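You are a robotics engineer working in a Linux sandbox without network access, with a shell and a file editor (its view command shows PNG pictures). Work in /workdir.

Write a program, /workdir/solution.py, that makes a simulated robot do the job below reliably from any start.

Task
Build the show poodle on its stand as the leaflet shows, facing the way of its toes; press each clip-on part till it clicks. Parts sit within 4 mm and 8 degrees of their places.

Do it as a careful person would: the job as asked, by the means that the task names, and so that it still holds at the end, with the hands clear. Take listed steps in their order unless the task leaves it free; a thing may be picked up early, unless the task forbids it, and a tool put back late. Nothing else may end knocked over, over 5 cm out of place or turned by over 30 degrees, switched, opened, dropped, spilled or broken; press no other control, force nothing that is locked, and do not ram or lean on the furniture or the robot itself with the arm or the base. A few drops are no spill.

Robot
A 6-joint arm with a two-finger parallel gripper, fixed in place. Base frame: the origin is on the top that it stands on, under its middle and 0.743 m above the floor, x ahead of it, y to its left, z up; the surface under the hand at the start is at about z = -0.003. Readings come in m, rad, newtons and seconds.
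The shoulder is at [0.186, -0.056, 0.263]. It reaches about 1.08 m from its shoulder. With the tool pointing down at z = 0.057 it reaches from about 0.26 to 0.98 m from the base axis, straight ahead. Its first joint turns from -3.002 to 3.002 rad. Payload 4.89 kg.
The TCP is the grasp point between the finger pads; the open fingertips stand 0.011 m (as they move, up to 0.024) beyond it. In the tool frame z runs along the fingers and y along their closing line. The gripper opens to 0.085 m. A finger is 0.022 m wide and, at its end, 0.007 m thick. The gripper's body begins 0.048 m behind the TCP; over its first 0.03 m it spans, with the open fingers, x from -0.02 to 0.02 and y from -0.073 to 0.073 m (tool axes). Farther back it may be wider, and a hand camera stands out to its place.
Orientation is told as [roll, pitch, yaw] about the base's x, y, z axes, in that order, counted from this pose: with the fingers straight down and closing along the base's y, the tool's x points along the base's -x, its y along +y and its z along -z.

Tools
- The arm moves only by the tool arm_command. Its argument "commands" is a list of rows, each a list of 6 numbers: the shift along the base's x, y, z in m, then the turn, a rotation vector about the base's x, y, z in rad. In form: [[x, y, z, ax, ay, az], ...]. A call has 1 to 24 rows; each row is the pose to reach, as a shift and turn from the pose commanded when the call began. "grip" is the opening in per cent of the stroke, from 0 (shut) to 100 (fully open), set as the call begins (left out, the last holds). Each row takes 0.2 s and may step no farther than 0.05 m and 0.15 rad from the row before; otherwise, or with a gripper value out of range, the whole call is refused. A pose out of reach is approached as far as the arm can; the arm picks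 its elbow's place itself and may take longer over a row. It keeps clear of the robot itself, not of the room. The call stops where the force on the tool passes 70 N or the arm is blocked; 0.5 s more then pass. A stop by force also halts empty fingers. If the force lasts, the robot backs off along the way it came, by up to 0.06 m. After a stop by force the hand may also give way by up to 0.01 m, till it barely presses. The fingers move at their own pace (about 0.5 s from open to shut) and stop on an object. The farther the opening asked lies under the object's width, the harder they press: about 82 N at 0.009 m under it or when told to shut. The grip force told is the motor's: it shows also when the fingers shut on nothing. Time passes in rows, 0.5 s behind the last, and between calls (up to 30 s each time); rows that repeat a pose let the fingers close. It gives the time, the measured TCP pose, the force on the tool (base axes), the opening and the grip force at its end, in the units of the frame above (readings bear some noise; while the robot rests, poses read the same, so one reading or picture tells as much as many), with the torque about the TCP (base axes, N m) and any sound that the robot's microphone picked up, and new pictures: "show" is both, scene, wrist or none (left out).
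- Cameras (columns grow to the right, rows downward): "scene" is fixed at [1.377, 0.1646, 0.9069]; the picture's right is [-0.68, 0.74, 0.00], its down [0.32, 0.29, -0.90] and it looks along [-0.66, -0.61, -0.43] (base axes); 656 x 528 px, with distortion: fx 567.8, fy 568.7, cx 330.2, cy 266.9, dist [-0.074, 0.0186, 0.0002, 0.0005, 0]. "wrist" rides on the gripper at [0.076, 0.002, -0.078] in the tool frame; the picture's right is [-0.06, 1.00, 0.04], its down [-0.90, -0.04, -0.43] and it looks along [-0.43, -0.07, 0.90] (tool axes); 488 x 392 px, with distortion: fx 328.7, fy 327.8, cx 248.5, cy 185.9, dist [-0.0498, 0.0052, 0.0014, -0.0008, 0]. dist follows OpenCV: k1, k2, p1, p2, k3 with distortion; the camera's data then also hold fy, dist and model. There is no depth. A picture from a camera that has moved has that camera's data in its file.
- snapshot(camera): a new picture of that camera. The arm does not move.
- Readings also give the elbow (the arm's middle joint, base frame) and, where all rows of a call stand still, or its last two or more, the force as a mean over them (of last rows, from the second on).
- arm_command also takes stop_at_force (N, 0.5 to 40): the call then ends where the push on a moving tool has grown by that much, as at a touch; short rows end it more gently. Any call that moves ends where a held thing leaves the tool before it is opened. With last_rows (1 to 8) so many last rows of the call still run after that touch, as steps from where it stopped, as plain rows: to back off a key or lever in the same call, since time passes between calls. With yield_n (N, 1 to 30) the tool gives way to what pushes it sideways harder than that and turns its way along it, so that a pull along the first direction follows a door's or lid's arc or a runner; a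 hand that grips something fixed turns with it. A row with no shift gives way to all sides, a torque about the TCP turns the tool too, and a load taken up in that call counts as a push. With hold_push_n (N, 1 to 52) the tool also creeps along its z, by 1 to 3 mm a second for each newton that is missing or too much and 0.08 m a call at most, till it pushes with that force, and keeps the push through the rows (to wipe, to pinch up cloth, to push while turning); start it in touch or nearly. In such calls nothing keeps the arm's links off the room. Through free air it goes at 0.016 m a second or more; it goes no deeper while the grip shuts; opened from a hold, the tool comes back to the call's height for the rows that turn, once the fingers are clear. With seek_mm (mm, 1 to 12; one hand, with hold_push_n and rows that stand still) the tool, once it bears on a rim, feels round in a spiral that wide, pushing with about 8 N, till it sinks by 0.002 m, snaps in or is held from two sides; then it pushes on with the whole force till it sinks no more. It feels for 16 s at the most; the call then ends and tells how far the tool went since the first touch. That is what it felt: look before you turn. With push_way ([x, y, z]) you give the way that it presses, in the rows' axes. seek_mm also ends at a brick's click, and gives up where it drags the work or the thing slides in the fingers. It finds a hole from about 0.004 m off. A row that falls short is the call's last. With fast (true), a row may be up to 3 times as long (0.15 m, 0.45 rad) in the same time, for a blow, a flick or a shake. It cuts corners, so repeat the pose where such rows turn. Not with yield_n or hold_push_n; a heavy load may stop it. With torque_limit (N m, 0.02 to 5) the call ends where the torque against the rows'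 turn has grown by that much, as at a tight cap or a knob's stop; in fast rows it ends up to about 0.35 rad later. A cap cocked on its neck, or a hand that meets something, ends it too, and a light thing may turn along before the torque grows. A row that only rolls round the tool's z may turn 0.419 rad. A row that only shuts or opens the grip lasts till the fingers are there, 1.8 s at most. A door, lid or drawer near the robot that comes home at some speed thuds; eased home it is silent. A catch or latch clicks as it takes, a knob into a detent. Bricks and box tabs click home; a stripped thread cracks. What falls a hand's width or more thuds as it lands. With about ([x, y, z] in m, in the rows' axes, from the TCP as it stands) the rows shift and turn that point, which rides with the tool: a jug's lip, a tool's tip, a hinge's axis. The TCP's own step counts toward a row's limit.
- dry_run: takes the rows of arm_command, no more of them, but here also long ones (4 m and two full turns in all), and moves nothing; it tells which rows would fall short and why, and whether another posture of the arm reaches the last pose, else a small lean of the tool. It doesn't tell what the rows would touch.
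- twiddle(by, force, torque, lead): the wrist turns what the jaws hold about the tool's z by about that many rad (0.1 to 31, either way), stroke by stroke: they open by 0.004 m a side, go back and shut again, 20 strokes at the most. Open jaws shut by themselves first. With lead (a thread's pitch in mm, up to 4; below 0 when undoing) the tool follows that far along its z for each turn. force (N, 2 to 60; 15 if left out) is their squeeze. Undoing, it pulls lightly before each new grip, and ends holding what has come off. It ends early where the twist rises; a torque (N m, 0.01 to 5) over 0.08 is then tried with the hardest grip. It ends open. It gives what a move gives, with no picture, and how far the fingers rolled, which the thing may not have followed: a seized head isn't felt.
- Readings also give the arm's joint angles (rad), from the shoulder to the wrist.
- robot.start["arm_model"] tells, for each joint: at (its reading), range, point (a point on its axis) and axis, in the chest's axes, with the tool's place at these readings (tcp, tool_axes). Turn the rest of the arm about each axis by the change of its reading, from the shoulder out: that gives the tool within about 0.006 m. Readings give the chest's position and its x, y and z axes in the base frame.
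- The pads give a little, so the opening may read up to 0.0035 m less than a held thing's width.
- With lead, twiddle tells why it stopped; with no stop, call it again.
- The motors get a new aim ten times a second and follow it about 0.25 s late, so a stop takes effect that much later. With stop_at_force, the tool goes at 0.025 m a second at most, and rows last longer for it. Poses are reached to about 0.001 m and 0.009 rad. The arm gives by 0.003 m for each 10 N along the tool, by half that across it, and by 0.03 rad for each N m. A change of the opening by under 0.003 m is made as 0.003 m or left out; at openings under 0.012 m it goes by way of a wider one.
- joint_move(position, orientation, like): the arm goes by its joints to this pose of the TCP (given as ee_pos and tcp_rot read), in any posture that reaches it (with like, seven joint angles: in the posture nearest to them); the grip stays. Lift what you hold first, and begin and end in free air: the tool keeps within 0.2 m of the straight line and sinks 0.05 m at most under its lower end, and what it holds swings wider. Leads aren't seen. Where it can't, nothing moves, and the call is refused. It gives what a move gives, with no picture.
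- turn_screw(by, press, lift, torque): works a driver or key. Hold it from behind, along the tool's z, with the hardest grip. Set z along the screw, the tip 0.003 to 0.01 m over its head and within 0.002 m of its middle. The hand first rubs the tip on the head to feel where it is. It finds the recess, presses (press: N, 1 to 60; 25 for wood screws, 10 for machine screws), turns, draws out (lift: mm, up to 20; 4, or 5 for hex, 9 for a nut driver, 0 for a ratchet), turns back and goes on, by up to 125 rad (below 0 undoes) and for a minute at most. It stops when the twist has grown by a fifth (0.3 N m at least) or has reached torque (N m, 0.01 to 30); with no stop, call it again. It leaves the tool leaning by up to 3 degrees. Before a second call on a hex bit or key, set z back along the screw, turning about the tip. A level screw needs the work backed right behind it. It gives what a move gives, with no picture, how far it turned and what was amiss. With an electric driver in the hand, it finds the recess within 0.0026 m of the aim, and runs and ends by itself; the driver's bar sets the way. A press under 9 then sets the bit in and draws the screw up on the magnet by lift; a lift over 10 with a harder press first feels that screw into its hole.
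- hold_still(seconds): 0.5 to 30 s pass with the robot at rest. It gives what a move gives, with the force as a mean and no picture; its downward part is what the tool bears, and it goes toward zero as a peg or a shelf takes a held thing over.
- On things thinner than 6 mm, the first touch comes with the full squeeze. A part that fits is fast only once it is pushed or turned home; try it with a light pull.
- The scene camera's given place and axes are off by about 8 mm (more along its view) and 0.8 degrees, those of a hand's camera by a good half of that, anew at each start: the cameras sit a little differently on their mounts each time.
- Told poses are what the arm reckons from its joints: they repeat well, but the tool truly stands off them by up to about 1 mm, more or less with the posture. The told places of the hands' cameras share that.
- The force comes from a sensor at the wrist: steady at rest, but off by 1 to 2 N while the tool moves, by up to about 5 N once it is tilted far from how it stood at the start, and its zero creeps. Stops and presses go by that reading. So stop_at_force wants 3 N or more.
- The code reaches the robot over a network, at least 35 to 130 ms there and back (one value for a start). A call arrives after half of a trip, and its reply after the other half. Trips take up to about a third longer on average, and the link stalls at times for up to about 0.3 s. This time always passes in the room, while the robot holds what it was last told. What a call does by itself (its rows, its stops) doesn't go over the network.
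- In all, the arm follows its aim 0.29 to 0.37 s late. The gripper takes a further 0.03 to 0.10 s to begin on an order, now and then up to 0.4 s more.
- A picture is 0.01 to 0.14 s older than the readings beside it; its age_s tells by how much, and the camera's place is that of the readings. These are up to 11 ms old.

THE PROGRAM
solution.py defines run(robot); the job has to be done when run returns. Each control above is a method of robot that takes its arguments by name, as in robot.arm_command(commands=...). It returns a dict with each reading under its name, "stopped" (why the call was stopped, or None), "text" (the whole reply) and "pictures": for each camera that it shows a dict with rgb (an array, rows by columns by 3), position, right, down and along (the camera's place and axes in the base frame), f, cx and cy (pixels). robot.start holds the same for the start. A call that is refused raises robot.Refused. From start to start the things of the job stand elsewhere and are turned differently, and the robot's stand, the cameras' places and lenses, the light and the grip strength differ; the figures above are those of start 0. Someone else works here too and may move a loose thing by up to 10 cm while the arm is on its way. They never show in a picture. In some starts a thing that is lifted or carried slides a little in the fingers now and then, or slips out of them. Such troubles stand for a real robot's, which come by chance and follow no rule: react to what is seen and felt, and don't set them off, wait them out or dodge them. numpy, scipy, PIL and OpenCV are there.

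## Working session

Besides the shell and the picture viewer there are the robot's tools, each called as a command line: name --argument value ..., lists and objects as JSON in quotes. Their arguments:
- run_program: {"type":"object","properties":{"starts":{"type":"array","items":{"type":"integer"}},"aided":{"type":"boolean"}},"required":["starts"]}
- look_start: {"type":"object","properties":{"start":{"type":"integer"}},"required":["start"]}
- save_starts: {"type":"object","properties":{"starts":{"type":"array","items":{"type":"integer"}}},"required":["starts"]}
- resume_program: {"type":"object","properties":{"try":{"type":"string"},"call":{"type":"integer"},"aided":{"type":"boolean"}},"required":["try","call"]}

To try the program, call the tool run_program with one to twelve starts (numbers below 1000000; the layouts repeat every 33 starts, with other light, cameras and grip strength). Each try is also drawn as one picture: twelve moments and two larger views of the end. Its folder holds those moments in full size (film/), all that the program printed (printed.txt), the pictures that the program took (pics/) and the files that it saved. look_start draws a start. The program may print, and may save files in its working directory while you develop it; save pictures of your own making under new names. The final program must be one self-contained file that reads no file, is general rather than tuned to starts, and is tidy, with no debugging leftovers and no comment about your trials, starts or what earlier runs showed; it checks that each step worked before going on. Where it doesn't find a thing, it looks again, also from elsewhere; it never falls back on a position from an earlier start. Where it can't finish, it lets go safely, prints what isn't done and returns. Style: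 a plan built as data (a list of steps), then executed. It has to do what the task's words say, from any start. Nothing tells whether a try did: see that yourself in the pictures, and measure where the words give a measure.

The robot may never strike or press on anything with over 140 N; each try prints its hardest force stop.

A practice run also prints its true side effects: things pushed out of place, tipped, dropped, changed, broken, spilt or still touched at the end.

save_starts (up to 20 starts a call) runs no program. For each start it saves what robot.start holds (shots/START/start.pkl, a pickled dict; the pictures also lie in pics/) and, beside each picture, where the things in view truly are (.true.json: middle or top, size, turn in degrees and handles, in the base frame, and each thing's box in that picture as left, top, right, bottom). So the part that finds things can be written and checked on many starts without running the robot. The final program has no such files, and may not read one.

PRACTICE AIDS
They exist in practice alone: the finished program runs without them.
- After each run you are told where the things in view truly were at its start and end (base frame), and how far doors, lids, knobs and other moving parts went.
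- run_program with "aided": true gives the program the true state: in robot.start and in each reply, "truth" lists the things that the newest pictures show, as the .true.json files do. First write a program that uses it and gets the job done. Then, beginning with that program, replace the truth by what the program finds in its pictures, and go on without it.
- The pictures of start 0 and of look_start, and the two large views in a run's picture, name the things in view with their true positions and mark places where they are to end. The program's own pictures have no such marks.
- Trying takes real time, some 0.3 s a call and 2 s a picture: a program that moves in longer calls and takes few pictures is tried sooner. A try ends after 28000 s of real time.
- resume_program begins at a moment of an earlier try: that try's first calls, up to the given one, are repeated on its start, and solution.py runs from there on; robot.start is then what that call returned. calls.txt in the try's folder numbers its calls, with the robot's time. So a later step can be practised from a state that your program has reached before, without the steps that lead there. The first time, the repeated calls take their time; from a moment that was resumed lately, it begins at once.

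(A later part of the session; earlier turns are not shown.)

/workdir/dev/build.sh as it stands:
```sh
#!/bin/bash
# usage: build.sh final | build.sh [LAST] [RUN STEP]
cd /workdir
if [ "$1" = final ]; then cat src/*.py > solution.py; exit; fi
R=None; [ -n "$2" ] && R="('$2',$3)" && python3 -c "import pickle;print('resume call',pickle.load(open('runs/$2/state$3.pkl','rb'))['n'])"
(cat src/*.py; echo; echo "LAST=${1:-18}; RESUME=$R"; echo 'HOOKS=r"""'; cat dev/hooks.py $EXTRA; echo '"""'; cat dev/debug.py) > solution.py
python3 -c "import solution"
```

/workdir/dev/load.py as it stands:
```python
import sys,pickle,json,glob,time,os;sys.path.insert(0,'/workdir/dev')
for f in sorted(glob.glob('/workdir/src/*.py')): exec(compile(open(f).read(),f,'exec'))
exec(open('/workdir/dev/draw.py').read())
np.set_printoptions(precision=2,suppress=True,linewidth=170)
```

run_program --starts '[3003,3004,3005,3006,3007,3008,3009,3010,3011,3012,3013,3014]'

```text
start 3003: the program ran to its end; ended at 2032 s after 1257 calls; force stops 0; side effects: none; picture: runs/038_start3003/film.png
truly, at the start (base frame, m): poodle stand middle [0.265, -0.501, 0.035], turned -64.0 degrees; ankle cuff middle [0.19, -0.93, 0.01], turned -118.0 degrees; ankle cuff middle [0.286, -0.845, 0.018], turned -71.0 degrees; ankle cuff middle [0.185, -0.82, 0.018], turned -35.0 degrees; ankle cuff middle [0.254, -0.68, 0.018], turned -95.0 degrees; poodle body middle [0.332, -0.787, 0.055], turned 163.0 degrees; poodle neck middle [0.395, -0.321, 0.024], turned -88.0 degrees; mane ring middle [0.439, -0.197, 0.015], turned -165.0 degrees; model collar middle [0.288, -0.176, 0.01], turned -2.0 degrees; foreleg middle [0.192, -0.649, 0.016], turned -111.0 degrees; foreleg middle [0.093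, -0.748, 0.007], turned -102.0 degrees; hind leg middle [0.157, -0.788, 0.018], turned -40.0 degrees; hind leg middle [0.05, -0.855, 0.01], turned -19.0 degrees; poodle head middle [0.342, -0.24, 0.029], turned -20.0 degrees; poodle ear middle [0.171, -0.181, 0.008], turned -29.0 degrees; poodle ear middle [0.322, -0.319, 0.015], turned 55.0 degrees
truly, at the end (base frame, m): poodle stand middle [0.265, -0.501, 0.035], turned -64.0 degrees; ankle cuff middle [0.302, -0.539, 0.04], turned 166.0 degrees; ankle cuff middle [0.272, -0.554, 0.04], turned 30.0 degrees; ankle cuff middle [0.227, -0.462, 0.04], turned 28.0 degrees; ankle cuff middle [0.256, -0.447, 0.04], turned -129.0 degrees; poodle body middle [0.265, -0.502, 0.165], turned -64.0 degrees; mane ring middle [0.289, -0.548, 0.175], turned -132.0 degrees; model collar middle [0.289, -0.55, 0.19], turned 46.0 degrees; foreleg middle [0.302, -0.539, 0.088], turned 5.0 degrees; hind leg middle [0.257, -0.447, 0.088], turned -52.0 degrees; poodle head middle [0.295, -0.562, 0.228], turned -63.0 degrees; poodle ear middle [0.259, -0.564, 0.225], turned 117.0 degrees; poodle ear middle [0.319, -0.533, 0.225], turned -169.0 degrees; topknot middle [0.289, -0.548, 0.254], turned 26.0 degrees; poodle tail middle [0.236, -0.443, 0.186], turned -98.0 degrees; tail pompon middle [0.236, -0.443, 0.21], turned -129.0 degrees
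The poodle is built, and every clip-on part has clicked.

start 3004: the program ran to its end; ended at 2214 s after 1318 calls; force stops 0; side effects: none; picture: runs/038_start3004/film.png
truly, at the start (base frame, m): poodle stand middle [0.376, -0.517, 0.032], turned -166.0 degrees; ankle cuff middle [0.273, -0.874, 0.015], turned -123.0 degrees; ankle cuff middle [0.28, -0.821, 0.015], turned -141.0 degrees; ankle cuff middle [0.346, -0.794, 0.015], turned 155.0 degrees; ankle cuff middle [0.363, -0.741, 0.015], turned 115.0 degrees; poodle body middle [0.43, -0.82, 0.056], turned -123.0 degrees; poodle neck middle [0.493, -0.2, 0.022], turned -173.0 degrees; mane ring middle [0.546, -0.202, 0.013], turned 128.0 degrees; model collar middle [0.508, -0.306, 0.007], turned -95.0 degrees; foreleg middle [0.223, -0.673, 0.004], turned 153.0 degrees; foreleg middle [0.31, -0.661, 0.008], turned 150.0 degrees; hind leg middle [0.248, -0.76, 0.015], turned -32.0 degrees; hind leg middle [0.18, -0.746, 0.007], turned 45.0 degrees; poodle head middle [0.417, -0.32, 0.026], turned -141.0 degrees; poodle ear middle [0.25, -0.239, 0.005], turned 28.0 degrees; poodle ear middle [0.313, -0.277, 0.02], turned -165.0 degrees
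truly, at the end (base frame, m): poodle stand middle [0.375, -0.517, 0.032], turned -166.0 degrees; ankle cuff middle [0.321, -0.513, 0.038], turned -116.0 degrees; ankle cuff middle [0.422, -0.488, 0.038], turned -80.0 degrees; ankle cuff middle [0.43, -0.52, 0.038], turned 156.0 degrees; poodle body middle [0.375, -0.517, 0.164], turned -166.0 degrees; mane ring middle [0.322, -0.53, 0.174], turned 130.0 degrees; model collar middle [0.322, -0.53, 0.19], turned -131.0 degrees; foreleg middle [0.321, -0.513, 0.086], turned -84.0 degrees; hind leg middle [0.43, -0.52, 0.086], turned -28.0 degrees; hind leg middle [0.422, -0.488, 0.086], turned 93.0 degrees; poodle head middle [0.309, -0.534, 0.228], turned -166.0 degrees; poodle ear middle [0.315, -0.497, 0.225], turned 88.0 degrees; poodle ear middle [0.332, -0.563, 0.225], turned 149.0 degrees; topknot middle [0.324, -0.53, 0.255], turned 133.0 degrees; poodle tail middle [0.438, -0.502, 0.186], turned -169.0 degrees; tail pompon middle [0.438, -0.502, 0.21], turned -165.0 degrees
The poodle is built, and every clip-on part has clicked.

start 3005: the program ran to its end; ended at 1950 s after 1151 calls; force stops 0; side effects: none; picture: runs/038_start3005/film.png
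truly, at the start (base frame, m): poodle stand middle [0.591, -0.36, 0.034], turned -40.0 degrees; ankle cuff middle [0.671, -0.555, 0.015], turned -168.0 degrees; ankle cuff middle [0.691, -0.601, 0.015], turned -48.0 degrees; ankle cuff middle [0.64, -0.598, 0.015], turned 175.0 degrees; ankle cuff middle [0.723, -0.472, 0.015], turned 94.0 degrees; poodle body middle [0.834, -0.65, 0.057], turned -5.0 degrees; poodle neck middle [0.421, -0.149, 0.022], turned 54.0 degrees; mane ring middle [0.515, 0.016, 0.011], turned 0.0 degrees; model collar middle [0.616, -0.026, 0.006], turned -66.0 degrees; foreleg middle [0.561, -0.579, 0.01], turned 82.0 degrees; foreleg middle [0.49, -0.656, 0.002], turned 132.0 degrees; hind leg middle [0.543, -0.731, 0.011], turned -168.0 degrees; hind leg middle [0.559, -0.637, 0.014], turned 28.0 degrees; poodle head middle [0.504, -0.12, 0.027], turned -157.0 degrees; poodle ear middle [0.265, -0.14, 0.004], turned 155.0 degrees; poodle ear middle [0.455, -0.049, 0.02], turned -17.0 degrees
truly, at the end (base frame, m): poodle stand middle [0.591, -0.36, 0.034], turned -40.0 degrees; ankle cuff middle [0.559, -0.309, 0.04], turned 150.0 degrees; ankle cuff middle [0.647, -0.383, 0.04], turned 9.0 degrees; ankle cuff middle [0.535, -0.337, 0.04], turned -112.0 degrees; ankle cuff middle [0.622, -0.412, 0.04], turned 105.0 degrees; poodle body middle [0.591, -0.361, 0.18], turned -41.0 degrees; mane ring middle [0.636, -0.399, 0.191], turned 28.0 degrees; model collar middle [0.636, -0.399, 0.209], turned -100.0 degrees; foreleg middle [0.622, -0.412, 0.094], turned 53.0 degrees; foreleg middle [0.647, -0.384, 0.094], turned 38.0 degrees; hind leg middle [0.535, -0.337, 0.094], turned 66.0 degrees; hind leg middle [0.559, -0.309, 0.094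], turned 42.0 degrees; poodle head middle [0.649, -0.411, 0.251], turned -40.0 degrees; poodle ear middle [0.612, -0.429, 0.247], turned 113.0 degrees; poodle ear middle [0.661, -0.371, 0.249], turned -178.0 degrees; topknot middle [0.636, -0.4, 0.281], turned 47.0 degrees
The poodle is built, and every clip-on part has clicked.

start 3006: the program ran to its end; ended at 2049 s after 1249 calls; force stops 0; side effects: none; picture: runs/038_start3006/film.png
truly, at the start (base frame, m): poodle stand middle [0.473, -0.457, 0.037], turned 102.0 degrees; ankle cuff middle [0.626, -0.78, 0.018], turned -14.0 degrees; ankle cuff middle [0.62, -0.831, 0.018], turned 124.0 degrees; ankle cuff middle [0.562, -0.813, 0.018], turned -30.0 degrees; ankle cuff middle [0.551, -0.628, 0.018], turned 92.0 degrees; poodle body middle [0.711, -0.622, 0.059], turned 158.0 degrees; poodle neck middle [0.426, -0.187, 0.025], turned -138.0 degrees; mane ring middle [0.381, -0.087, 0.015], turned 7.0 degrees; model collar middle [0.446, -0.268, 0.009], turned 176.0 degrees; foreleg middle [0.445, -0.862, 0.005], turned 78.0 degrees; foreleg middle [0.49, -0.742, 0.014], turned -71.0 degrees; hind leg middle [0.422, -0.786, 0.009], turned -82.0 degrees; hind leg middle [0.412, -0.581, 0.009], turned 81.0 degrees; poodle head middle [0.516, -0.163, 0.03], turned 160.0 degrees; poodle ear middle [0.301, -0.112, 0.007], turned 113.0 degrees; poodle ear middle [0.399, -0.153, 0.016], turned 67.0 degrees
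truly, at the end (base frame, m): poodle stand middle [0.473, -0.457, 0.037], turned 102.0 degrees; ankle cuff middle [0.504, -0.508, 0.043], turned -78.0 degrees; ankle cuff middle [0.478, -0.397, 0.043], turned -7.0 degrees; ankle cuff middle [0.442, -0.405, 0.043], turned 40.0 degrees; ankle cuff middle [0.467, -0.516, 0.043], turned 179.0 degrees; poodle body middle [0.473, -0.456, 0.18], turned 102.0 degrees; mane ring middle [0.46, -0.4, 0.191], turned 4.0 degrees; model collar middle [0.46, -0.4, 0.208], turned -156.0 degrees; foreleg middle [0.479, -0.397, 0.096], turned -96.0 degrees; foreleg middle [0.443, -0.405, 0.096], turned -16.0 degrees; hind leg middle [0.503, -0.508, 0.096], turned 24.0 degrees; hind leg middle [0.467, -0.516, 0.096], turned -32.0 degrees; poodle head middle [0.456, -0.383, 0.249], turned 104.0 degrees; poodle ear middle [0.496, -0.39, 0.246], turned 161.0 degrees; topknot middle [0.46, -0.398, 0.279], turned -103.0 degrees; poodle tail middle [0.488, -0.525, 0.204], turned -107.0 degrees
The poodle is built, and every clip-on part has clicked.

start 3007: the program ran to its end; ended at 2013 s after 1167 calls; force stops 0; side effects: none; picture: runs/038_start3007/film.png
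truly, at the start (base frame, m): poodle stand middle [0.498, -0.367, 0.036], turned 94.0 degrees; ankle cuff middle [0.706, -0.742, 0.012], turned 117.0 degrees; ankle cuff middle [0.607, -0.548, 0.017], turned 5.0 degrees; ankle cuff middle [0.581, -0.596, 0.017], turned -86.0 degrees; ankle cuff middle [0.473, -0.109, 0.017], turned -63.0 degrees; poodle body middle [0.737, -0.634, 0.058], turned 10.0 degrees; poodle neck middle [0.398, -0.109, 0.024], turned -109.0 degrees; mane ring middle [0.408, -0.027, 0.014], turned 152.0 degrees; model collar middle [0.537, -0.01, 0.009], turned -40.0 degrees; foreleg middle [0.559, -0.667, 0.013], turned 121.0 degrees; foreleg middle [0.371, -0.654, 0.005], turned 116.0 degrees; hind leg middle [0.369, -0.755, 0.009], turned -31.0 degrees; hind leg middle [0.533, -0.73, 0.017], turned 16.0 degrees; poodle head middle [0.561, -0.101, 0.029], turned -31.0 degrees; poodle ear middle [0.339, -0.059, 0.007], turned -97.0 degrees; poodle ear middle [0.471, -0.21, 0.015], turned 17.0 degrees
truly, at the end (base frame, m): poodle stand middle [0.499, -0.367, 0.036], turned 94.0 degrees; ankle cuff middle [0.513, -0.31, 0.042], turned 26.0 degrees; ankle cuff middle [0.521, -0.421, 0.042], turned 70.0 degrees; ankle cuff middle [0.476, -0.312, 0.042], turned -61.0 degrees; ankle cuff middle [0.484, -0.423, 0.042], turned -118.0 degrees; poodle body middle [0.498, -0.365, 0.177], turned 94.0 degrees; poodle neck middle [0.495, -0.308, 0.197], turned -94.0 degrees; mane ring middle [0.494, -0.308, 0.187], turned -171.0 degrees; model collar middle [0.494, -0.308, 0.204], turned -37.0 degrees; foreleg middle [0.477, -0.312, 0.093], turned -82.0 degrees; foreleg middle [0.513, -0.31, 0.093], turned 1.0 degrees; hind leg middle [0.484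, -0.423, 0.093], turned -78.0 degrees; hind leg middle [0.52, -0.421, 0.093], turned 64.0 degrees; poodle head middle [0.493, -0.292, 0.244], turned 94.0 degrees; poodle ear middle [0.458, -0.311, 0.241], turned 169.0 degrees; poodle ear middle [0.53, -0.305, 0.241], turned -160.0 degrees
The poodle is built, and every clip-on part has clicked.

start 3008: the program ran to its end; ended at 1737 s after 1080 calls; force stops 0; side effects: none; picture: runs/038_start3008/film.png
truly, at the start (base frame, m): poodle stand middle [0.413, -0.343, 0.034], turned 8.0 degrees; ankle cuff middle [0.49, -0.756, 0.015], turned -112.0 degrees; ankle cuff middle [0.648, -0.746, 0.015], turned 122.0 degrees; ankle cuff middle [0.503, -0.617, 0.015], turned -162.0 degrees; ankle cuff middle [0.466, -0.586, 0.015], turned 78.0 degrees; poodle body middle [0.637, -0.621, 0.057], turned -148.0 degrees; poodle neck middle [0.426, -0.017, 0.022], turned -47.0 degrees; mane ring middle [0.566, -0.131, 0.007], turned 14.0 degrees; model collar middle [0.545, -0.011, -0.002], turned 27.0 degrees; foreleg middle [0.425, -0.484, 0.003], turned -105.0 degrees; foreleg middle [0.356, -0.746, 0.003], turned -32.0 degrees; hind leg middle [0.356, -0.676, 0.012], turned 179.0 degrees; hind leg middle [0.356, -0.863, 0.007], turned 83.0 degrees; poodle head middle [0.381, -0.164, 0.027], turned -130.0 degrees; poodle ear middle [0.288, -0.235, 0.02], turned 124.0 degrees; poodle ear middle [0.314, -0.153, 0.02], turned -115.0 degrees
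truly, at the end (base frame, m): poodle stand middle [0.414, -0.342, 0.034], turned 8.0 degrees; ankle cuff middle [0.467, -0.316, 0.04], turned -140.0 degrees; ankle cuff middle [0.472, -0.353, 0.04], turned -50.0 degrees; ankle cuff middle [0.36, -0.368, 0.04], turned 173.0 degrees; ankle cuff middle [0.355, -0.331, 0.04], turned 42.0 degrees; poodle body middle [0.415, -0.342, 0.178], turned 7.0 degrees; poodle neck middle [0.473, -0.334, 0.199], turned -59.0 degrees; mane ring middle [0.473, -0.334, 0.189], turned 3.0 degrees; model collar middle [0.472, -0.334, 0.206], turned -49.0 degrees; foreleg middle [0.467, -0.316, 0.093], turned -126.0 degrees; foreleg middle [0.472, -0.353, 0.093], turned -175.0 degrees; hind leg middle [0.36, -0.368, 0.093], turned 177.0 degrees; hind leg middle [0.355, -0.331, 0.093], turned 71.0 degrees; poodle head middle [0.489, -0.332, 0.248], turned 8.0 degrees; poodle ear middle [0.478, -0.371, 0.244], turned 23.0 degrees; poodle ear middle [0.468, -0.297, 0.244], turned 133.0 degrees
The poodle is built, and every clip-on part has clicked.

start 3009: the program ran to its end; ended at 1966 s after 1153 calls; force stops 0; side effects: none; picture: runs/038_start3009/film.png
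truly, at the start (base frame, m): poodle stand middle [0.521, -0.393, 0.031], turned -78.0 degrees; ankle cuff middle [0.623, -0.743, 0.013], turned -34.0 degrees; ankle cuff middle [0.584, -0.66, 0.013], turned -152.0 degrees; ankle cuff middle [0.421, -0.081, 0.013], turned 12.0 degrees; ankle cuff middle [0.672, -0.779, 0.006], turned 14.0 degrees; poodle body middle [0.664, -0.624, 0.055], turned 83.0 degrees; poodle neck middle [0.583, -0.093, 0.02], turned 34.0 degrees; mane ring middle [0.562, -0.003, 0.01], turned -145.0 degrees; model collar middle [0.614, -0.031, 0.005], turned 36.0 degrees; foreleg middle [0.475, -0.603, 0.009], turned 15.0 degrees; foreleg middle [0.444, -0.696, 0.002], turned 139.0 degrees; hind leg middle [0.524, -0.674, 0.013], turned -41.0 degrees; hind leg middle [0.516, -0.582, 0.016], turned -46.0 degrees; poodle head middle [0.501, -0.119, 0.024], turned -4.0 degrees; poodle ear middle [0.318, -0.126, 0.003], turned 18.0 degrees; poodle ear middle [0.434, -0.187, 0.011], turned -12.0 degrees
truly, at the end (base frame, m): poodle stand middle [0.521, -0.388, 0.031], turned -77.0 degrees; ankle cuff middle [0.55, -0.435, 0.036], turned -139.0 degrees; ankle cuff middle [0.492, -0.34, 0.036], turned -180.0 degrees; ankle cuff middle [0.526, -0.332, 0.036], turned -22.0 degrees; ankle cuff middle [0.516, -0.443, 0.036], turned -103.0 degrees; poodle body middle [0.522, -0.389, 0.165], turned -77.0 degrees; mane ring middle [0.535, -0.442, 0.175], turned -144.0 degrees; model collar middle [0.534, -0.44, 0.191], turned 8.0 degrees; foreleg middle [0.55, -0.435, 0.086], turned 38.0 degrees; foreleg middle [0.517, -0.443, 0.086], turned 69.0 degrees; hind leg middle [0.492, -0.34, 0.086], turned 69.0 degrees; hind leg middle [0.526, -0.332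, 0.086], turned 26.0 degrees; poodle head middle [0.538, -0.457, 0.23], turned -76.0 degrees; poodle ear middle [0.568, -0.433, 0.227], turned -167.0 degrees; poodle ear middle [0.501, -0.45, 0.226], turned -64.0 degrees; topknot middle [0.534, -0.442, 0.257], turned 178.0 degrees
The poodle is built, and every clip-on part has clicked.

start 3010: the program ran to its end; ended at 466 s after 324 calls; force stops 0; side effects: none; picture: runs/038_start3010/film.png
truly, at the start (base frame, m): poodle stand middle [0.5, -0.442, 0.036], turned -154.0 degrees; ankle cuff middle [0.512, -0.843, 0.017], turned 150.0 degrees; ankle cuff middle [0.627, -0.919, 0.009], turned -149.0 degrees; ankle cuff middle [0.527, -0.719, 0.017], turned -21.0 degrees; ankle cuff middle [0.526, -0.654, 0.017], turned 38.0 degrees; poodle body middle [0.634, -0.7, 0.062], turned -68.0 degrees; poodle neck middle [0.637, -0.13, 0.016], turned 179.0 degrees; mane ring middle [0.557, -0.128, 0.014], turned -60.0 degrees; model collar middle [0.602, -0.238, 0.008], turned -132.0 degrees; foreleg middle [0.463, -0.699, 0.013], turned 42.0 degrees; foreleg middle [0.441, -0.74, 0.013], turned 35.0 degrees; hind leg middle [0.281, -0.812, 0.009], turned -136.0 degrees; hind leg middle [0.281, -0.878, 0.009], turned 163.0 degrees; poodle head middle [0.502, -0.29, 0.029], turned -147.0 degrees; poodle ear middle [0.23, -0.193, 0.006], turned -125.0 degrees; poodle ear middle [0.378, -0.285, 0.022], turned 170.0 degrees
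truly, at the end (base frame, m): poodle stand middle [0.5, -0.442, 0.036], turned -154.0 degrees; ankle cuff middle [0.457, -0.483, 0.042], turned -98.0 degrees; ankle cuff middle [0.627, -0.919, 0.009], turned -149.0 degrees; ankle cuff middle [0.543, -0.4, 0.042], turned -20.0 degrees; ankle cuff middle [0.559, -0.433, 0.042], turned 30.0 degrees; poodle body middle [0.634, -0.7, 0.062], turned -68.0 degrees; poodle neck middle [0.637, -0.13, 0.016], turned 179.0 degrees; mane ring middle [0.557, -0.128, 0.014], turned -60.0 degrees; model collar middle [0.602, -0.238, 0.008], turned -132.0 degrees; foreleg middle [0.463, -0.699, 0.013], turned 42.0 degrees; foreleg middle [0.441, -0.74, 0.013], turned 36.0 degrees; hind leg middle [0.281, -0.812, 0.009], turned -136.0 degrees; hind leg middle [0.281, -0.878, 0.009], turned 163.0 degrees; poodle head middle [0.502, -0.29, 0.029], turned -147.0 degrees; poodle ear middle [0.23, -0.193, 0.006], turned -125.0 degrees; poodle ear middle [0.378, -0.285, 0.022], turned 170.0 degrees
Not done: ankle cuff: there is no way to take it; still to be fitted: ankle cuff, hind leg, hind leg, foreleg, foreleg, body, neck, mane ring, collar, head, ear, ear, topknot, tail, pompom

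start 3011: the program ran to its end; ended at 1849 s after 1060 calls; force stops 0; side effects: none; picture: runs/038_start3011/film.png
truly, at the start (base frame, m): poodle stand middle [0.362, -0.494, 0.028], turned 155.0 degrees; ankle cuff middle [0.275, -0.877, 0.011], turned -147.0 degrees; ankle cuff middle [0.302, -0.825, 0.011], turned 8.0 degrees; ankle cuff middle [0.326, -0.755, 0.011], turned -127.0 degrees; ankle cuff middle [0.369, -0.725, 0.011], turned 41.0 degrees; poodle body middle [0.424, -0.862, 0.049], turned 160.0 degrees; poodle neck middle [0.572, -0.376, 0.01], turned 163.0 degrees; mane ring middle [0.542, -0.22, 0.009], turned -70.0 degrees; model collar middle [0.502, -0.37, 0.003], turned -93.0 degrees; foreleg middle [0.243, -0.749, 0.008], turned -155.0 degrees; foreleg middle [0.21, -0.844, 0.008], turned -108.0 degrees; hind leg middle [0.181, -0.668, 0.004], turned 4.0 degrees; hind leg middle [0.152, -0.804, 0.008], turned 145.0 degrees; poodle head middle [0.445, -0.314, 0.022], turned 71.0 degrees; poodle ear middle [0.267, -0.281, 0.002], turned 150.0 degrees; poodle ear middle [0.323, -0.324, 0.009], turned -24.0 degrees
truly, at the end (base frame, m): poodle stand middle [0.361, -0.49, 0.028], turned 154.0 degrees; ankle cuff middle [0.322, -0.453, 0.034], turned -62.0 degrees; ankle cuff middle [0.307, -0.484, 0.034], turned 12.0 degrees; ankle cuff middle [0.414, -0.498, 0.034], turned -44.0 degrees; ankle cuff middle [0.399, -0.528, 0.034], turned 32.0 degrees; poodle body middle [0.359, -0.489, 0.158], turned 155.0 degrees; mane ring middle [0.312, -0.467, 0.168], turned -140.0 degrees; model collar middle [0.311, -0.467, 0.183], turned -105.0 degrees; foreleg middle [0.307, -0.483, 0.082], turned -85.0 degrees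; foreleg middle [0.322, -0.453, 0.082], turned 104.0 degrees; hind leg middle [0.399, -0.528, 0.082], turned -55.0 degrees; hind leg middle [0.414, -0.497, 0.082], turned 33.0 degrees; poodle head middle [0.298, -0.461, 0.221], turned 155.0 degrees; poodle ear middle [0.297, -0.497, 0.218], turned 155.0 degrees; poodle ear middle [0.326, -0.437, 0.218], turned -46.0 degrees; topknot middle [0.312, -0.467, 0.248], turned 40.0 degrees
The poodle is built, and every clip-on part has clicked.

start 3012: the program ran to its end; ended at 1804 s after 1085 calls; force stops 0; side effects: none; picture: runs/038_start3012/film.png
truly, at the start (base frame, m): poodle stand middle [0.557, -0.297, 0.037], turned 106.0 degrees; ankle cuff middle [0.648, -0.622, 0.019], turned 166.0 degrees; ankle cuff middle [0.504, 0.004, 0.019], turned -169.0 degrees; ankle cuff middle [0.703, -0.447, 0.019], turned 8.0 degrees; ankle cuff middle [0.595, -0.458, 0.019], turned 120.0 degrees; poodle body middle [0.758, -0.628, 0.059], turned 130.0 degrees; poodle neck middle [0.54, -0.117, 0.026], turned -77.0 degrees; mane ring middle [0.404, 0.064, 0.016], turned 131.0 degrees; model collar middle [0.694, -0.063, 0.002], turned -108.0 degrees; foreleg middle [0.493, -0.663, 0.006], turned -32.0 degrees; foreleg middle [0.534, -0.494, 0.016], turned -33.0 degrees; hind leg middle [0.58, -0.641, 0.018], turned 2.0 degrees; hind leg middle [0.511, -0.55, 0.014], turned 169.0 degrees; poodle head middle [0.596, -0.019, 0.03], turned -24.0 degrees; poodle ear middle [0.642, -0.089, 0.024], turned 49.0 degrees; poodle ear middle [0.48, -0.063, 0.016], turned -55.0 degrees
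truly, at the end (base frame, m): poodle stand middle [0.557, -0.296, 0.037], turned 106.0 degrees; ankle cuff middle [0.56, -0.238, 0.043], turned 145.0 degrees; ankle cuff middle [0.555, -0.355, 0.043], turned 66.0 degrees; ankle cuff middle [0.525, -0.248, 0.043], turned -20.0 degrees; ankle cuff middle [0.59, -0.344, 0.043], turned 66.0 degrees; poodle body middle [0.557, -0.295, 0.178], turned 106.0 degrees; poodle neck middle [0.541, -0.241, 0.199], turned -96.0 degrees; mane ring middle [0.54, -0.241, 0.188], turned 40.0 degrees; model collar middle [0.542, -0.241, 0.205], turned -127.0 degrees; foreleg middle [0.524, -0.248, 0.095], turned 0.0 degrees; foreleg middle [0.559, -0.238, 0.095], turned 17.0 degrees; hind leg middle [0.555, -0.355, 0.095], turned 74.0 degrees; hind leg middle [0.59, -0.345, 0.095], turned 109.0 degrees; poodle head middle [0.536, -0.225, 0.246], turned 106.0 degrees; poodle ear middle [0.506, -0.251, 0.242], turned 37.0 degrees; poodle ear middle [0.576, -0.23, 0.242], turned -179.0 degrees
The poodle is built, and every clip-on part has clicked.

start 3013: the program ran to its end; ended at 2036 s after 1221 calls; force stops 0; side effects: none; picture: runs/038_start3013/film.png
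truly, at the start (base frame, m): poodle stand middle [0.442, -0.434, 0.033], turned 179.0 degrees; ankle cuff middle [0.475, -0.892, 0.014], turned -118.0 degrees; ankle cuff middle [0.452, -0.788, 0.014], turned -168.0 degrees; ankle cuff middle [0.436, -0.69, 0.014], turned -39.0 degrees; poodle body middle [0.566, -0.815, 0.059], turned -78.0 degrees; poodle neck middle [0.629, -0.275, 0.013], turned -157.0 degrees; mane ring middle [0.527, -0.139, 0.011], turned 51.0 degrees; model collar middle [0.63, -0.197, -0.003], turned -29.0 degrees; foreleg middle [0.242, -0.762, 0.002], turned -100.0 degrees; foreleg middle [0.377, -0.716, 0.012], turned -27.0 degrees; hind leg middle [0.321, -0.882, 0.006], turned -152.0 degrees; hind leg middle [0.392, -0.868, 0.014], turned -99.0 degrees; poodle head middle [0.462, -0.212, 0.026], turned 64.0 degrees; poodle ear middle [0.388, -0.3, 0.012], turned 5.0 degrees; poodle ear middle [0.418, -0.152, 0.012], turned 116.0 degrees; topknot middle [0.621, -0.119, 0.006], turned 126.0 degrees
truly, at the end (base frame, m): poodle stand middle [0.441, -0.435, 0.033], turned 180.0 degrees; ankle cuff middle [0.384, -0.452, 0.039], turned 9.0 degrees; ankle cuff middle [0.499, -0.416, 0.039], turned -138.0 degrees; ankle cuff middle [0.498, -0.454, 0.039], turned -46.0 degrees; ankle cuff middle [0.384, -0.415, 0.039], turned 53.0 degrees; poodle body middle [0.439, -0.434, 0.178], turned 180.0 degrees; mane ring middle [0.379, -0.433, 0.189], turned 55.0 degrees; model collar middle [0.38, -0.434, 0.206], turned -37.0 degrees; foreleg middle [0.384, -0.453, 0.093], turned -23.0 degrees; foreleg middle [0.385, -0.415, 0.093], turned 32.0 degrees; hind leg middle [0.498, -0.454, 0.093], turned -56.0 degrees; hind leg middle [0.499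, -0.416, 0.093], turned 50.0 degrees; poodle head middle [0.364, -0.433, 0.248], turned 179.0 degrees; poodle ear middle [0.381, -0.396, 0.244], turned -67.0 degrees; poodle ear middle [0.38, -0.471, 0.245], turned -106.0 degrees; topknot middle [0.381, -0.433, 0.278], turned 117.0 degrees
The poodle is built, and every clip-on part has clicked.

start 3014: the program ran to its end; ended at 1958 s after 1207 calls; force stops 0; side effects: none; picture: runs/038_start3014/film.png
truly, at the start (base frame, m): poodle stand middle [0.341, -0.499, 0.035], turned 85.0 degrees; ankle cuff middle [0.38, -0.757, 0.017], turned -149.0 degrees; ankle cuff middle [0.301, -0.204, 0.017], turned -122.0 degrees; ankle cuff middle [0.272, -0.912, 0.009], turned -176.0 degrees; ankle cuff middle [0.347, -0.721, 0.017], turned -79.0 degrees; poodle body middle [0.383, -0.876, 0.057], turned -110.0 degrees; poodle neck middle [0.35, -0.195, 0.024], turned 86.0 degrees; mane ring middle [0.462, -0.145, 0.014], turned -66.0 degrees; model collar middle [0.545, -0.27, 0.001], turned -102.0 degrees; foreleg middle [0.233, -0.684, 0.013], turned 141.0 degrees; foreleg middle [0.145, -0.81, 0.005], turned -72.0 degrees; hind leg middle [0.187, -0.723, 0.009], turned 33.0 degrees; hind leg middle [0.27, -0.619, 0.009], turned 93.0 degrees; poodle head middle [0.376, -0.263, 0.029], turned -12.0 degrees; poodle ear middle [0.296, -0.381, 0.007], turned -99.0 degrees; poodle ear middle [0.285, -0.271, 0.022], turned -152.0 degrees
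truly, at the end (base frame, m): poodle stand middle [0.341, -0.498, 0.035], turned 85.0 degrees; ankle cuff middle [0.329, -0.442, 0.041], turned 150.0 degrees; ankle cuff middle [0.318, -0.551, 0.041], turned -174.0 degrees; ankle cuff middle [0.364, -0.445, 0.041], turned 99.0 degrees; ankle cuff middle [0.354, -0.555, 0.041], turned -58.0 degrees; poodle body middle [0.342, -0.497, 0.174], turned 85.0 degrees; poodle neck middle [0.347, -0.441, 0.195], turned 102.0 degrees; mane ring middle [0.346, -0.441, 0.185], turned -70.0 degrees; model collar middle [0.347, -0.441, 0.201], turned -161.0 degrees; foreleg middle [0.328, -0.442, 0.092], turned 15.0 degrees; foreleg middle [0.364, -0.446, 0.092], turned -77.0 degrees; hind leg middle [0.354, -0.555, 0.092], turned 8.0 degrees; hind leg middle [0.318, -0.551, 0.092], turned -141.0 degrees; poodle head middle [0.348, -0.425, 0.241], turned 85.0 degrees; poodle ear middle [0.382, -0.444, 0.238], turned 99.0 degrees; poodle ear middle [0.311, -0.437, 0.238], turned 100.0 degrees
The poodle is built, and every clip-on part has clicked.
```

View /workdir/runs/038_start3010/film.png

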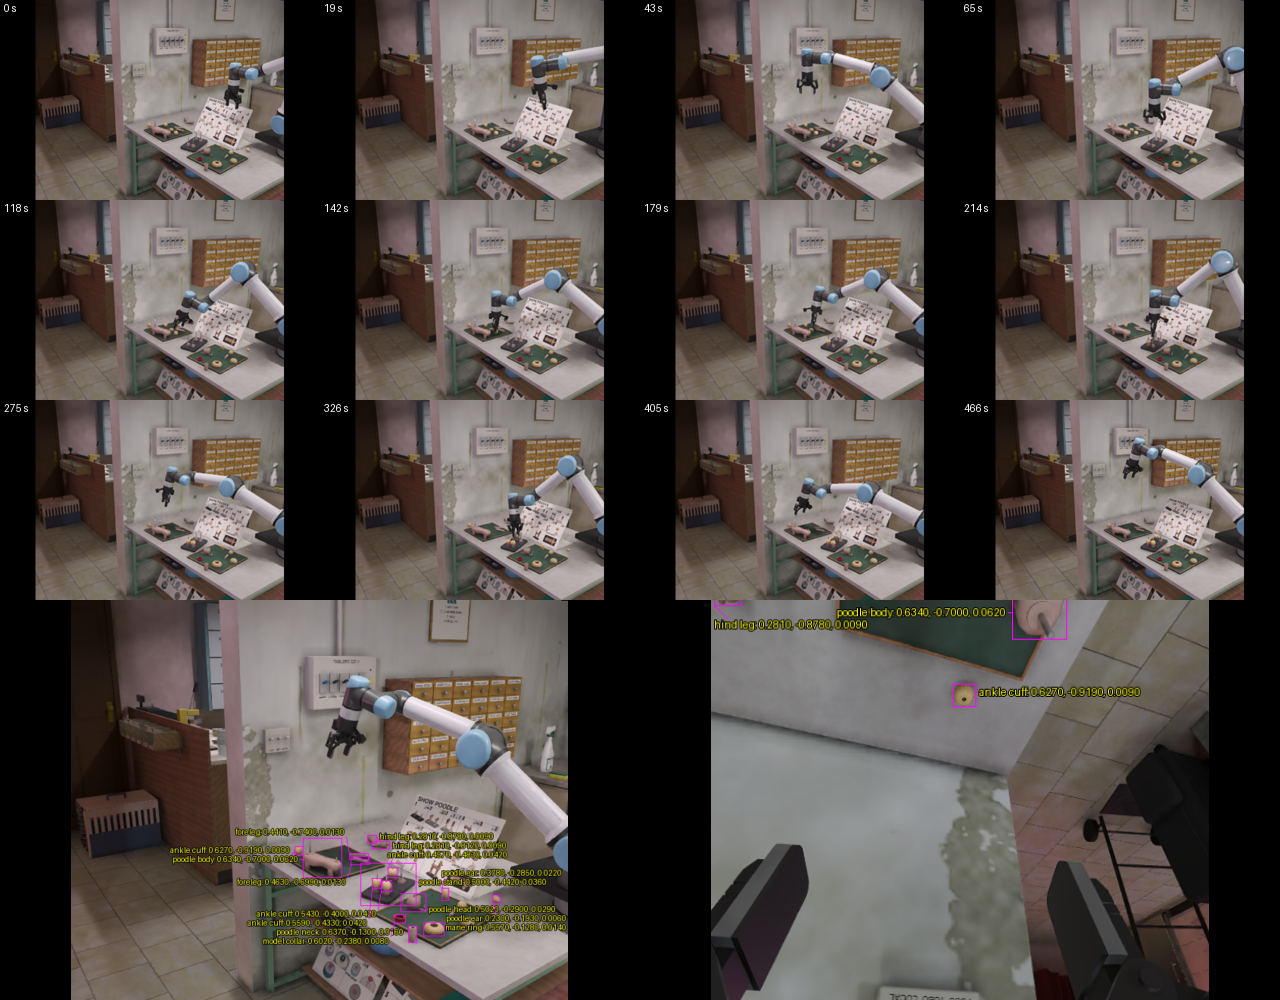

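```bash
cd /workdir; ls runs/038_start3010 runs/038_start3010/film; ls runs/038_start3010/pics | wc -l; tail -30 runs/038_start3010/calls.txt | cut -c1-200; cat dev/hard.py; cat dev/cramped.py; cat dev/show.py
```

```text
runs/038_start3010:
calls.txt
film
film.png
pics
printed.txt
solution.py

runs/038_start3010/film:
00_0s.png
01_19s.png
02_43s.png
03_65s.png
04_118s.png
05_142s.png
06_179s.png
07_214s.png
08_275s.png
09_326s.png
10_405s.png
11_466s.png
182
295 435.4 s arm_command
296 435.5 s snapshot
297 435.6 s dry_run
298 437.6 s arm_command
299 437.6 s snapshot
300 440.0 s dry_run
301 441.3 s arm_command
302 441.4 s snapshot
303 441.5 s dry_run
304 443.5 s arm_command
305 443.6 s snapshot
306 445.9 s dry_run
307 447.3 s arm_command
308 447.4 s snapshot
309 447.5 s dry_run
310 449.5 s arm_command
311 449.6 s snapshot
312 451.8 s dry_run
313 453.1 s arm_command
314 453.2 s snapshot
315 453.3 s dry_run
316 455.3 s arm_command
317 455.4 s snapshot
318 457.6 s dry_run
319 459.0 s arm_command
320 459.1 s snapshot
321 459.2 s dry_run
322 461.2 s arm_command
323 461.3 s snapshot
324 465.8 s arm_command
exec(open('/workdir/dev/allgrasp.py').read())
HARD=[(6,6),(10,4),(14,4),(14,5),(14,7),(25,4),(25,5),(15,4),(17,5),(3,7),(23,6),(30,7),(2,14),(20,13),(11,14),(32,14),(22,14),(21,2),(29,3),(32,6),(32,7)]
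if sys.argv[0].endswith('hard.py'):
  for s,k in HARD[int(sys.argv[1])::2]:
    b,t=upto(s,k); g=next(b.best_grasps(t,PLAN[k]),None)
    print(s,k,t.kind.name,(t.centre*1e3).round(),'leaf',(b.room.leaflet.local(t.centre)[:2]*1e3).round(),'tilt %.0f'%np.degrees(angle_between(t.axis,EZ)),fmt(g) if g else None,flush=True)
# usage: cramped.py RUN STEP [RUN STEP..]: best grasps for each measure of that step
__name__='x'; exec(open('/workdir/dev/show.py').read())
for run,k in zip(sys.argv[1::2],sys.argv[2::2]):
    k=int(k); b=getstate(run,k); pics,fits=pickle.load(open(f'/workdir/runs/{run}/log.pkl','rb'))
    n0=pickle.load(open(f'/workdir/runs/{run}/state{k}.pkl','rb'))['n']; p1=f'/workdir/runs/{run}/state{k+1}.pkl'; n1=pickle.load(open(p1,'rb'))['n'] if os.path.exists(p1) else 1e9
    for f in [f for f in fits if f[1]=='measure' and n0<f[0]<n1]:
        t=undump(f[2]); b.room.loose=[undump(d) for d in f[3]][len(b.room.built):]+[t]; b.arm.reading=[p for p in pics if p['n']<=f[0]][-1]['reading']
        t0=time.time(); G=list(itertools.islice(b.best_grasps(t,PLAN[k]),3))
        print(run,f[0],t.kind.name,(t.centre*1e3).round(),'%.1fs'%(time.time()-t0),[ 'm%.1f w%.0f o%.0f s%d yaw%.2f tilt%.0f'%(g.merit,g.width*1e3,g.opening*1e3,g.stages,rotvec_of(g.swivel.R)[2],np.degrees(angle_between(g.tool.R[:,2],-EZ))) for g in G])
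# usage: show.py RUN out.png  spec...   spec: N (call number: whole picture with all outlines) or Nc (crop on the thing fitted after it)
exec(open('/workdir/dev/load.py').read())
KINDS={k.name:k for k in list(globals().values()) if isinstance(k,Kind)}
def undump(d): return Thing(KINDS[d[0]],Pose(d[1],d[2]),d[3])
def getrun(run,only=None):
    pics,fits=pickle.load(open(f'/workdir/runs/{run}/log.pkl','rb')); s=pickle.load(open(f'/workdir/runs/{run}/state0.pkl','rb')) if os.path.exists(f'/workdir/runs/{run}/state0.pkl') else pickle.load(open(sorted(glob.glob(f'/workdir/runs/{run}/state*.pkl'))[0],'rb'))
    cam=Camera(); cam.correction,cam.white=Pose(*s['cam'][:2]),s['cam'][2]
    V={}
    for p in pics:
        if p['cam']!='wrist' or (only is not None and p['n'] not in only): continue
        v=View(p['pic'],cam); r=p['reading']; v.tool=Pose(r['ee_pos'],Rotation.from_euler('xyz',r['tcp_rot']).as_matrix()@TOOL_DOWN); v.add_screen(fingers(v.tool,min(r['finger_gap'],STROKE))); v.truth=p['truth']; v.who=p['who']; v.n=p['n']; V[p['n']]=v
    return V,fits
class Fake:
    Refused=Exception
    def __init__(s,start): s.start=start
    def snapshot(s,**k): return s.start
    def dry_run(s,**k): return {}
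def getstate(run,k):
    s=pickle.load(open(f'/workdir/runs/{run}/state{k}.pkl','rb')); b=Builder(Fake(s['start'])); b.arm.reading=s['reading']; b.arm.mount=Pose(*s['mount'])
    r = b.room; r.bench, r.scale, r.pegs = s['bench'], s['scale'], s['pegs']
    for p, R, h in s['mats']:
        m = Mat.__new__(Mat); m.pose, m.half = Pose(p, R), h; r.mats.append(m)
    r.leaflet = Thing(Kind('leaflet', [Piece(s['leaf'][0] / MM, 'steel')]), Pose(*s['leaf'][1:]))
    r.built, r.loose = [undump(d) for d in s['built']], [undump(d) for d in s['loose']]
    b.arm.camera.correction, b.arm.camera.white = Pose(*s['cam'][:2]), s['cam'][2]
    return b
def whole(v,things,pegs=(),k=1.5):
    im=cv2.resize((255*(v.rgb.clip(0,255)/255)**.8)[...,::-1].astype(np.uint8),None,fx=k,fy=k,interpolation=cv2.INTER_CUBIC)
    f=lambda p:tuple(int(round(x*16)) for x in (p+.5)*k-.5)
    for t in things:
        if t.shows_in(v):
            for p in v.project(t.world(outline(t,v,things,4)[0])): cv2.circle(im,f(p),10,(255,60,0),-1,16,4)
    if len(pegs):
        P=v.project(pegs)
        for p in P[v.holds(P)]: cv2.circle(im,f(p),10,(0,0,255),-1,16,4)
    cv2.putText(im,str(v.n),(3,14),0,.5,(0,255,255)); return im
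if __name__=='__main__':
    V,fits=getrun(sys.argv[1],[int(a.rstrip('cr')) for a in sys.argv[3:]]); ims=[]
    for a in sys.argv[3:]:
        n=int(a.rstrip('cr')); f=next((f for f in fits if f[0]>=n and f[1]!='survey'),fits[-1]); t=undump(f[2]); o=[undump(d) for d in f[3]]
        ims.append(crop(t,V[n],o,label=f'{n} {f[1]} {t.kind.name}') if a[-1]=='c' else whole(V[n],[] if a[-1]=='r' else [t]+o))
    cols=4 if ims[0].shape[1]==320 else 2
    h=max(i.shape[0] for i in ims);w=max(i.shape[1] for i in ims);cols=min(cols,len(ims));M=np.zeros((h*-(-len(ims)//cols),w*cols,3),np.uint8)
    for j,i in enumerate(ims): M[j//cols*h:j//cols*h+i.shape[0],j%cols*w:j%cols*w+i.shape[1]]=i
    cv2.imwrite(sys.argv[2],M)
def holding(run,k,n):
    "builder in the state of step k, holding the load measured at call n"
    pics,fits=pickle.load(open(f'/workdir/runs/{run}/log.pkl','rb')); b=getstate(run,k); arm=b.arm
    f=[f for f in fits if f[1]=='load' and f[0]>=n][0]; arm.reading=[p for p in pics if p['n']==f[0]][0]['reading']
    t=undump(f[2]); arm.load=t.at(arm.pose.inverse()@t.pose); b.room.loose=[undump(d) for d in f[3]][len(b.room.built):]
    return b
def tour(run):
    pics,fits=pickle.load(open(f'/workdir/runs/{run}/log.pkl','rb')); cam=Camera(); V=[]; T={}
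    for p in pics:
        if p['who'][-2]=='from_above':
            v=View(p['pic'],cam); r=p['reading']; v.tool=Pose(r['ee_pos'],Rotation.from_euler('xyz',r['tcp_rot']).as_matrix()@TOOL_DOWN); v.add_screen(fingers(v.tool,.085)); v.n=p["n"]; V.append(v)
            for u in p['truth'] or []: T[u['name']]=u
    return V,T
```

```bash
cd /workdir && cat > dev/ends.py <<'E'
# usage: ends.py RUNPREFIX out.png : the inspection pictures of each start
import sys,glob,cv2,numpy as np,re
rows=[]
for d in sorted(glob.glob(f'/workdir/runs/{sys.argv[1]}_start*')):
    P=sorted(glob.glob(d+'/pics/*wrist.png'),key=lambda p:int(re.findall(r'(\d+)_wrist',p)[0]))[-4:]
    ims=[]
    for p in P[1:]:
        im=cv2.imread(p); h,w=im.shape[:2]; s=int(min(h,w)*.48); c=cv2.resize(im[h//2-s:h//2+s,w//2-s:w//2+s],(260,260),interpolation=cv2.INTER_AREA)
        ims.append((255*(c/255)**.8).astype(np.uint8))
    r=np.hstack(ims); cv2.putText(r,d.split('start')[-1],(3,16),0,.6,(0,255,255),2); rows.append(r)
if len(rows)%2: rows.append(rows[0]*0)
cv2.imwrite(sys.argv[2],np.vstack([np.hstack(rows[i:i+2]) for i in range(0,len(rows),2)]))
E
python3 dev/ends.py 038 /tmp/ends.png; ls -d runs/*_start7 runs/*_start997; dev/build.sh 3
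```

```text
runs/007_start7
runs/018_start7
runs/019_start7
runs/021_start7
runs/022_start7
runs/031_start7ls: cannot access 'runs/*_start997': No such file or directory
```

View /tmp/ends.png

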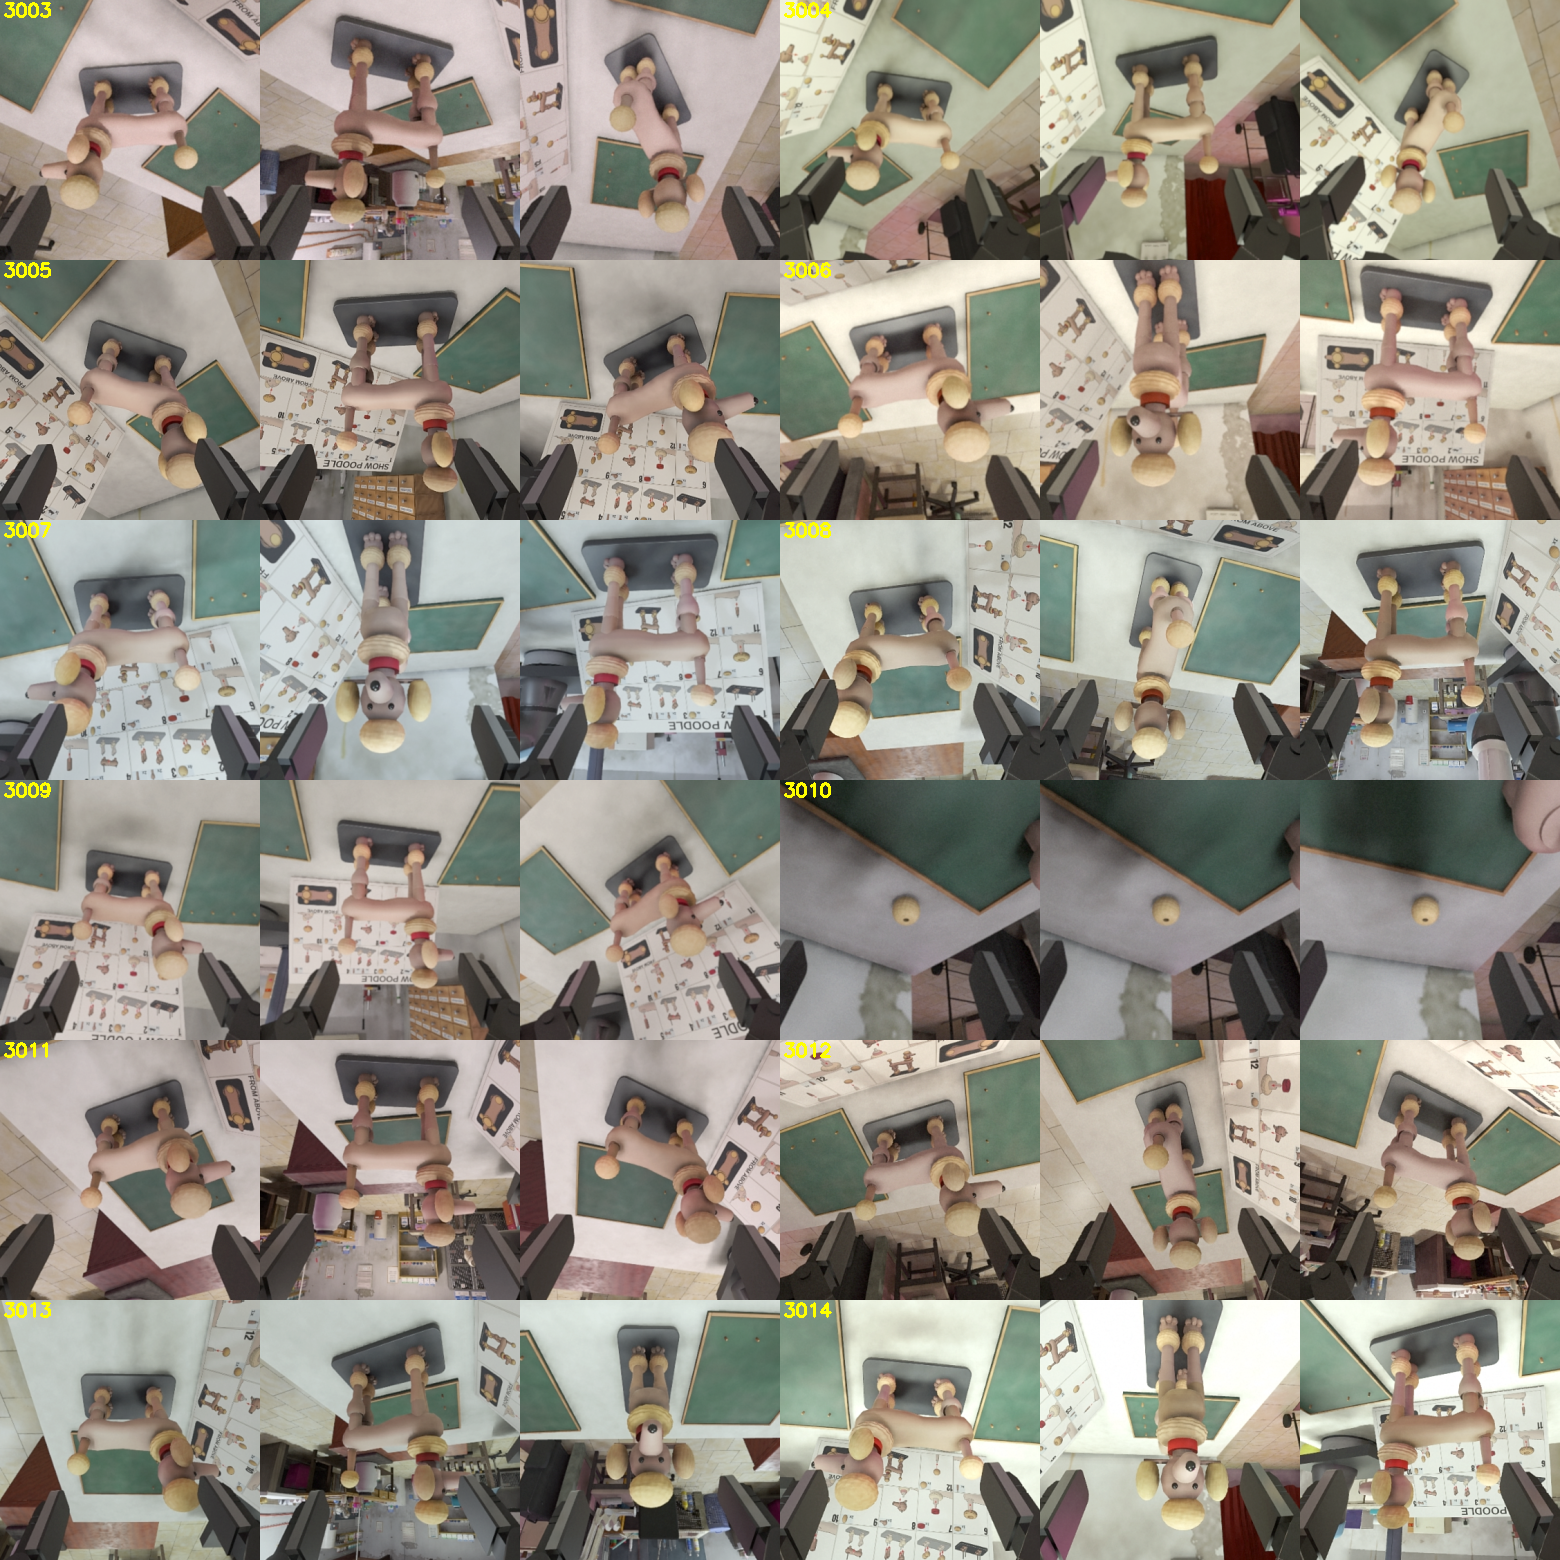

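run_program --starts '[3010]' --aided true

```text
start 3010: the program ran to its end; ended at 306 s after 181 calls; force stops 0; side effects: none; picture: runs/039_start3010/film.png
truly, at the start (base frame, m): poodle stand middle [0.5, -0.442, 0.036], turned -154.0 degrees; ankle cuff middle [0.512, -0.843, 0.017], turned 150.0 degrees; ankle cuff middle [0.627, -0.919, 0.009], turned -149.0 degrees; ankle cuff middle [0.527, -0.719, 0.017], turned -21.0 degrees; ankle cuff middle [0.526, -0.654, 0.017], turned 38.0 degrees; poodle body middle [0.634, -0.7, 0.062], turned -68.0 degrees; poodle neck middle [0.637, -0.13, 0.016], turned 179.0 degrees; mane ring middle [0.557, -0.128, 0.014], turned -60.0 degrees; model collar middle [0.602, -0.238, 0.008], turned -132.0 degrees; foreleg middle [0.463, -0.699, 0.013], turned 42.0 degrees; foreleg middle [0.441, -0.74, 0.013], turned 35.0 degrees; hind leg middle [0.281, -0.812, 0.009], turned -136.0 degrees; hind leg middle [0.281, -0.878, 0.009], turned 163.0 degrees; poodle head middle [0.502, -0.29, 0.029], turned -147.0 degrees; poodle ear middle [0.23, -0.193, 0.006], turned -125.0 degrees; poodle ear middle [0.378, -0.285, 0.022], turned 170.0 degrees
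truly, at the end (base frame, m): poodle stand middle [0.5, -0.442, 0.036], turned -154.0 degrees; ankle cuff middle [0.457, -0.484, 0.042], turned -73.0 degrees; ankle cuff middle [0.627, -0.919, 0.009], turned -149.0 degrees; ankle cuff middle [0.542, -0.4, 0.042], turned -21.0 degrees; ankle cuff middle [0.559, -0.433, 0.042], turned 28.0 degrees; poodle body middle [0.634, -0.7, 0.062], turned -68.0 degrees; poodle neck middle [0.637, -0.13, 0.016], turned 179.0 degrees; mane ring middle [0.557, -0.128, 0.014], turned -60.0 degrees; model collar middle [0.602, -0.238, 0.008], turned -132.0 degrees; foreleg middle [0.463, -0.699, 0.013], turned 42.0 degrees; foreleg middle [0.441, -0.74, 0.013], turned 35.0 degrees; hind leg middle [0.281, -0.812, 0.009], turned -136.0 degrees; hind leg middle [0.281, -0.878, 0.009], turned 163.0 degrees; poodle head middle [0.502, -0.29, 0.029], turned -147.0 degrees; poodle ear middle [0.23, -0.193, 0.006], turned -125.0 degrees; poodle ear middle [0.378, -0.285, 0.022], turned 170.0 degrees
Not done: cut short
```

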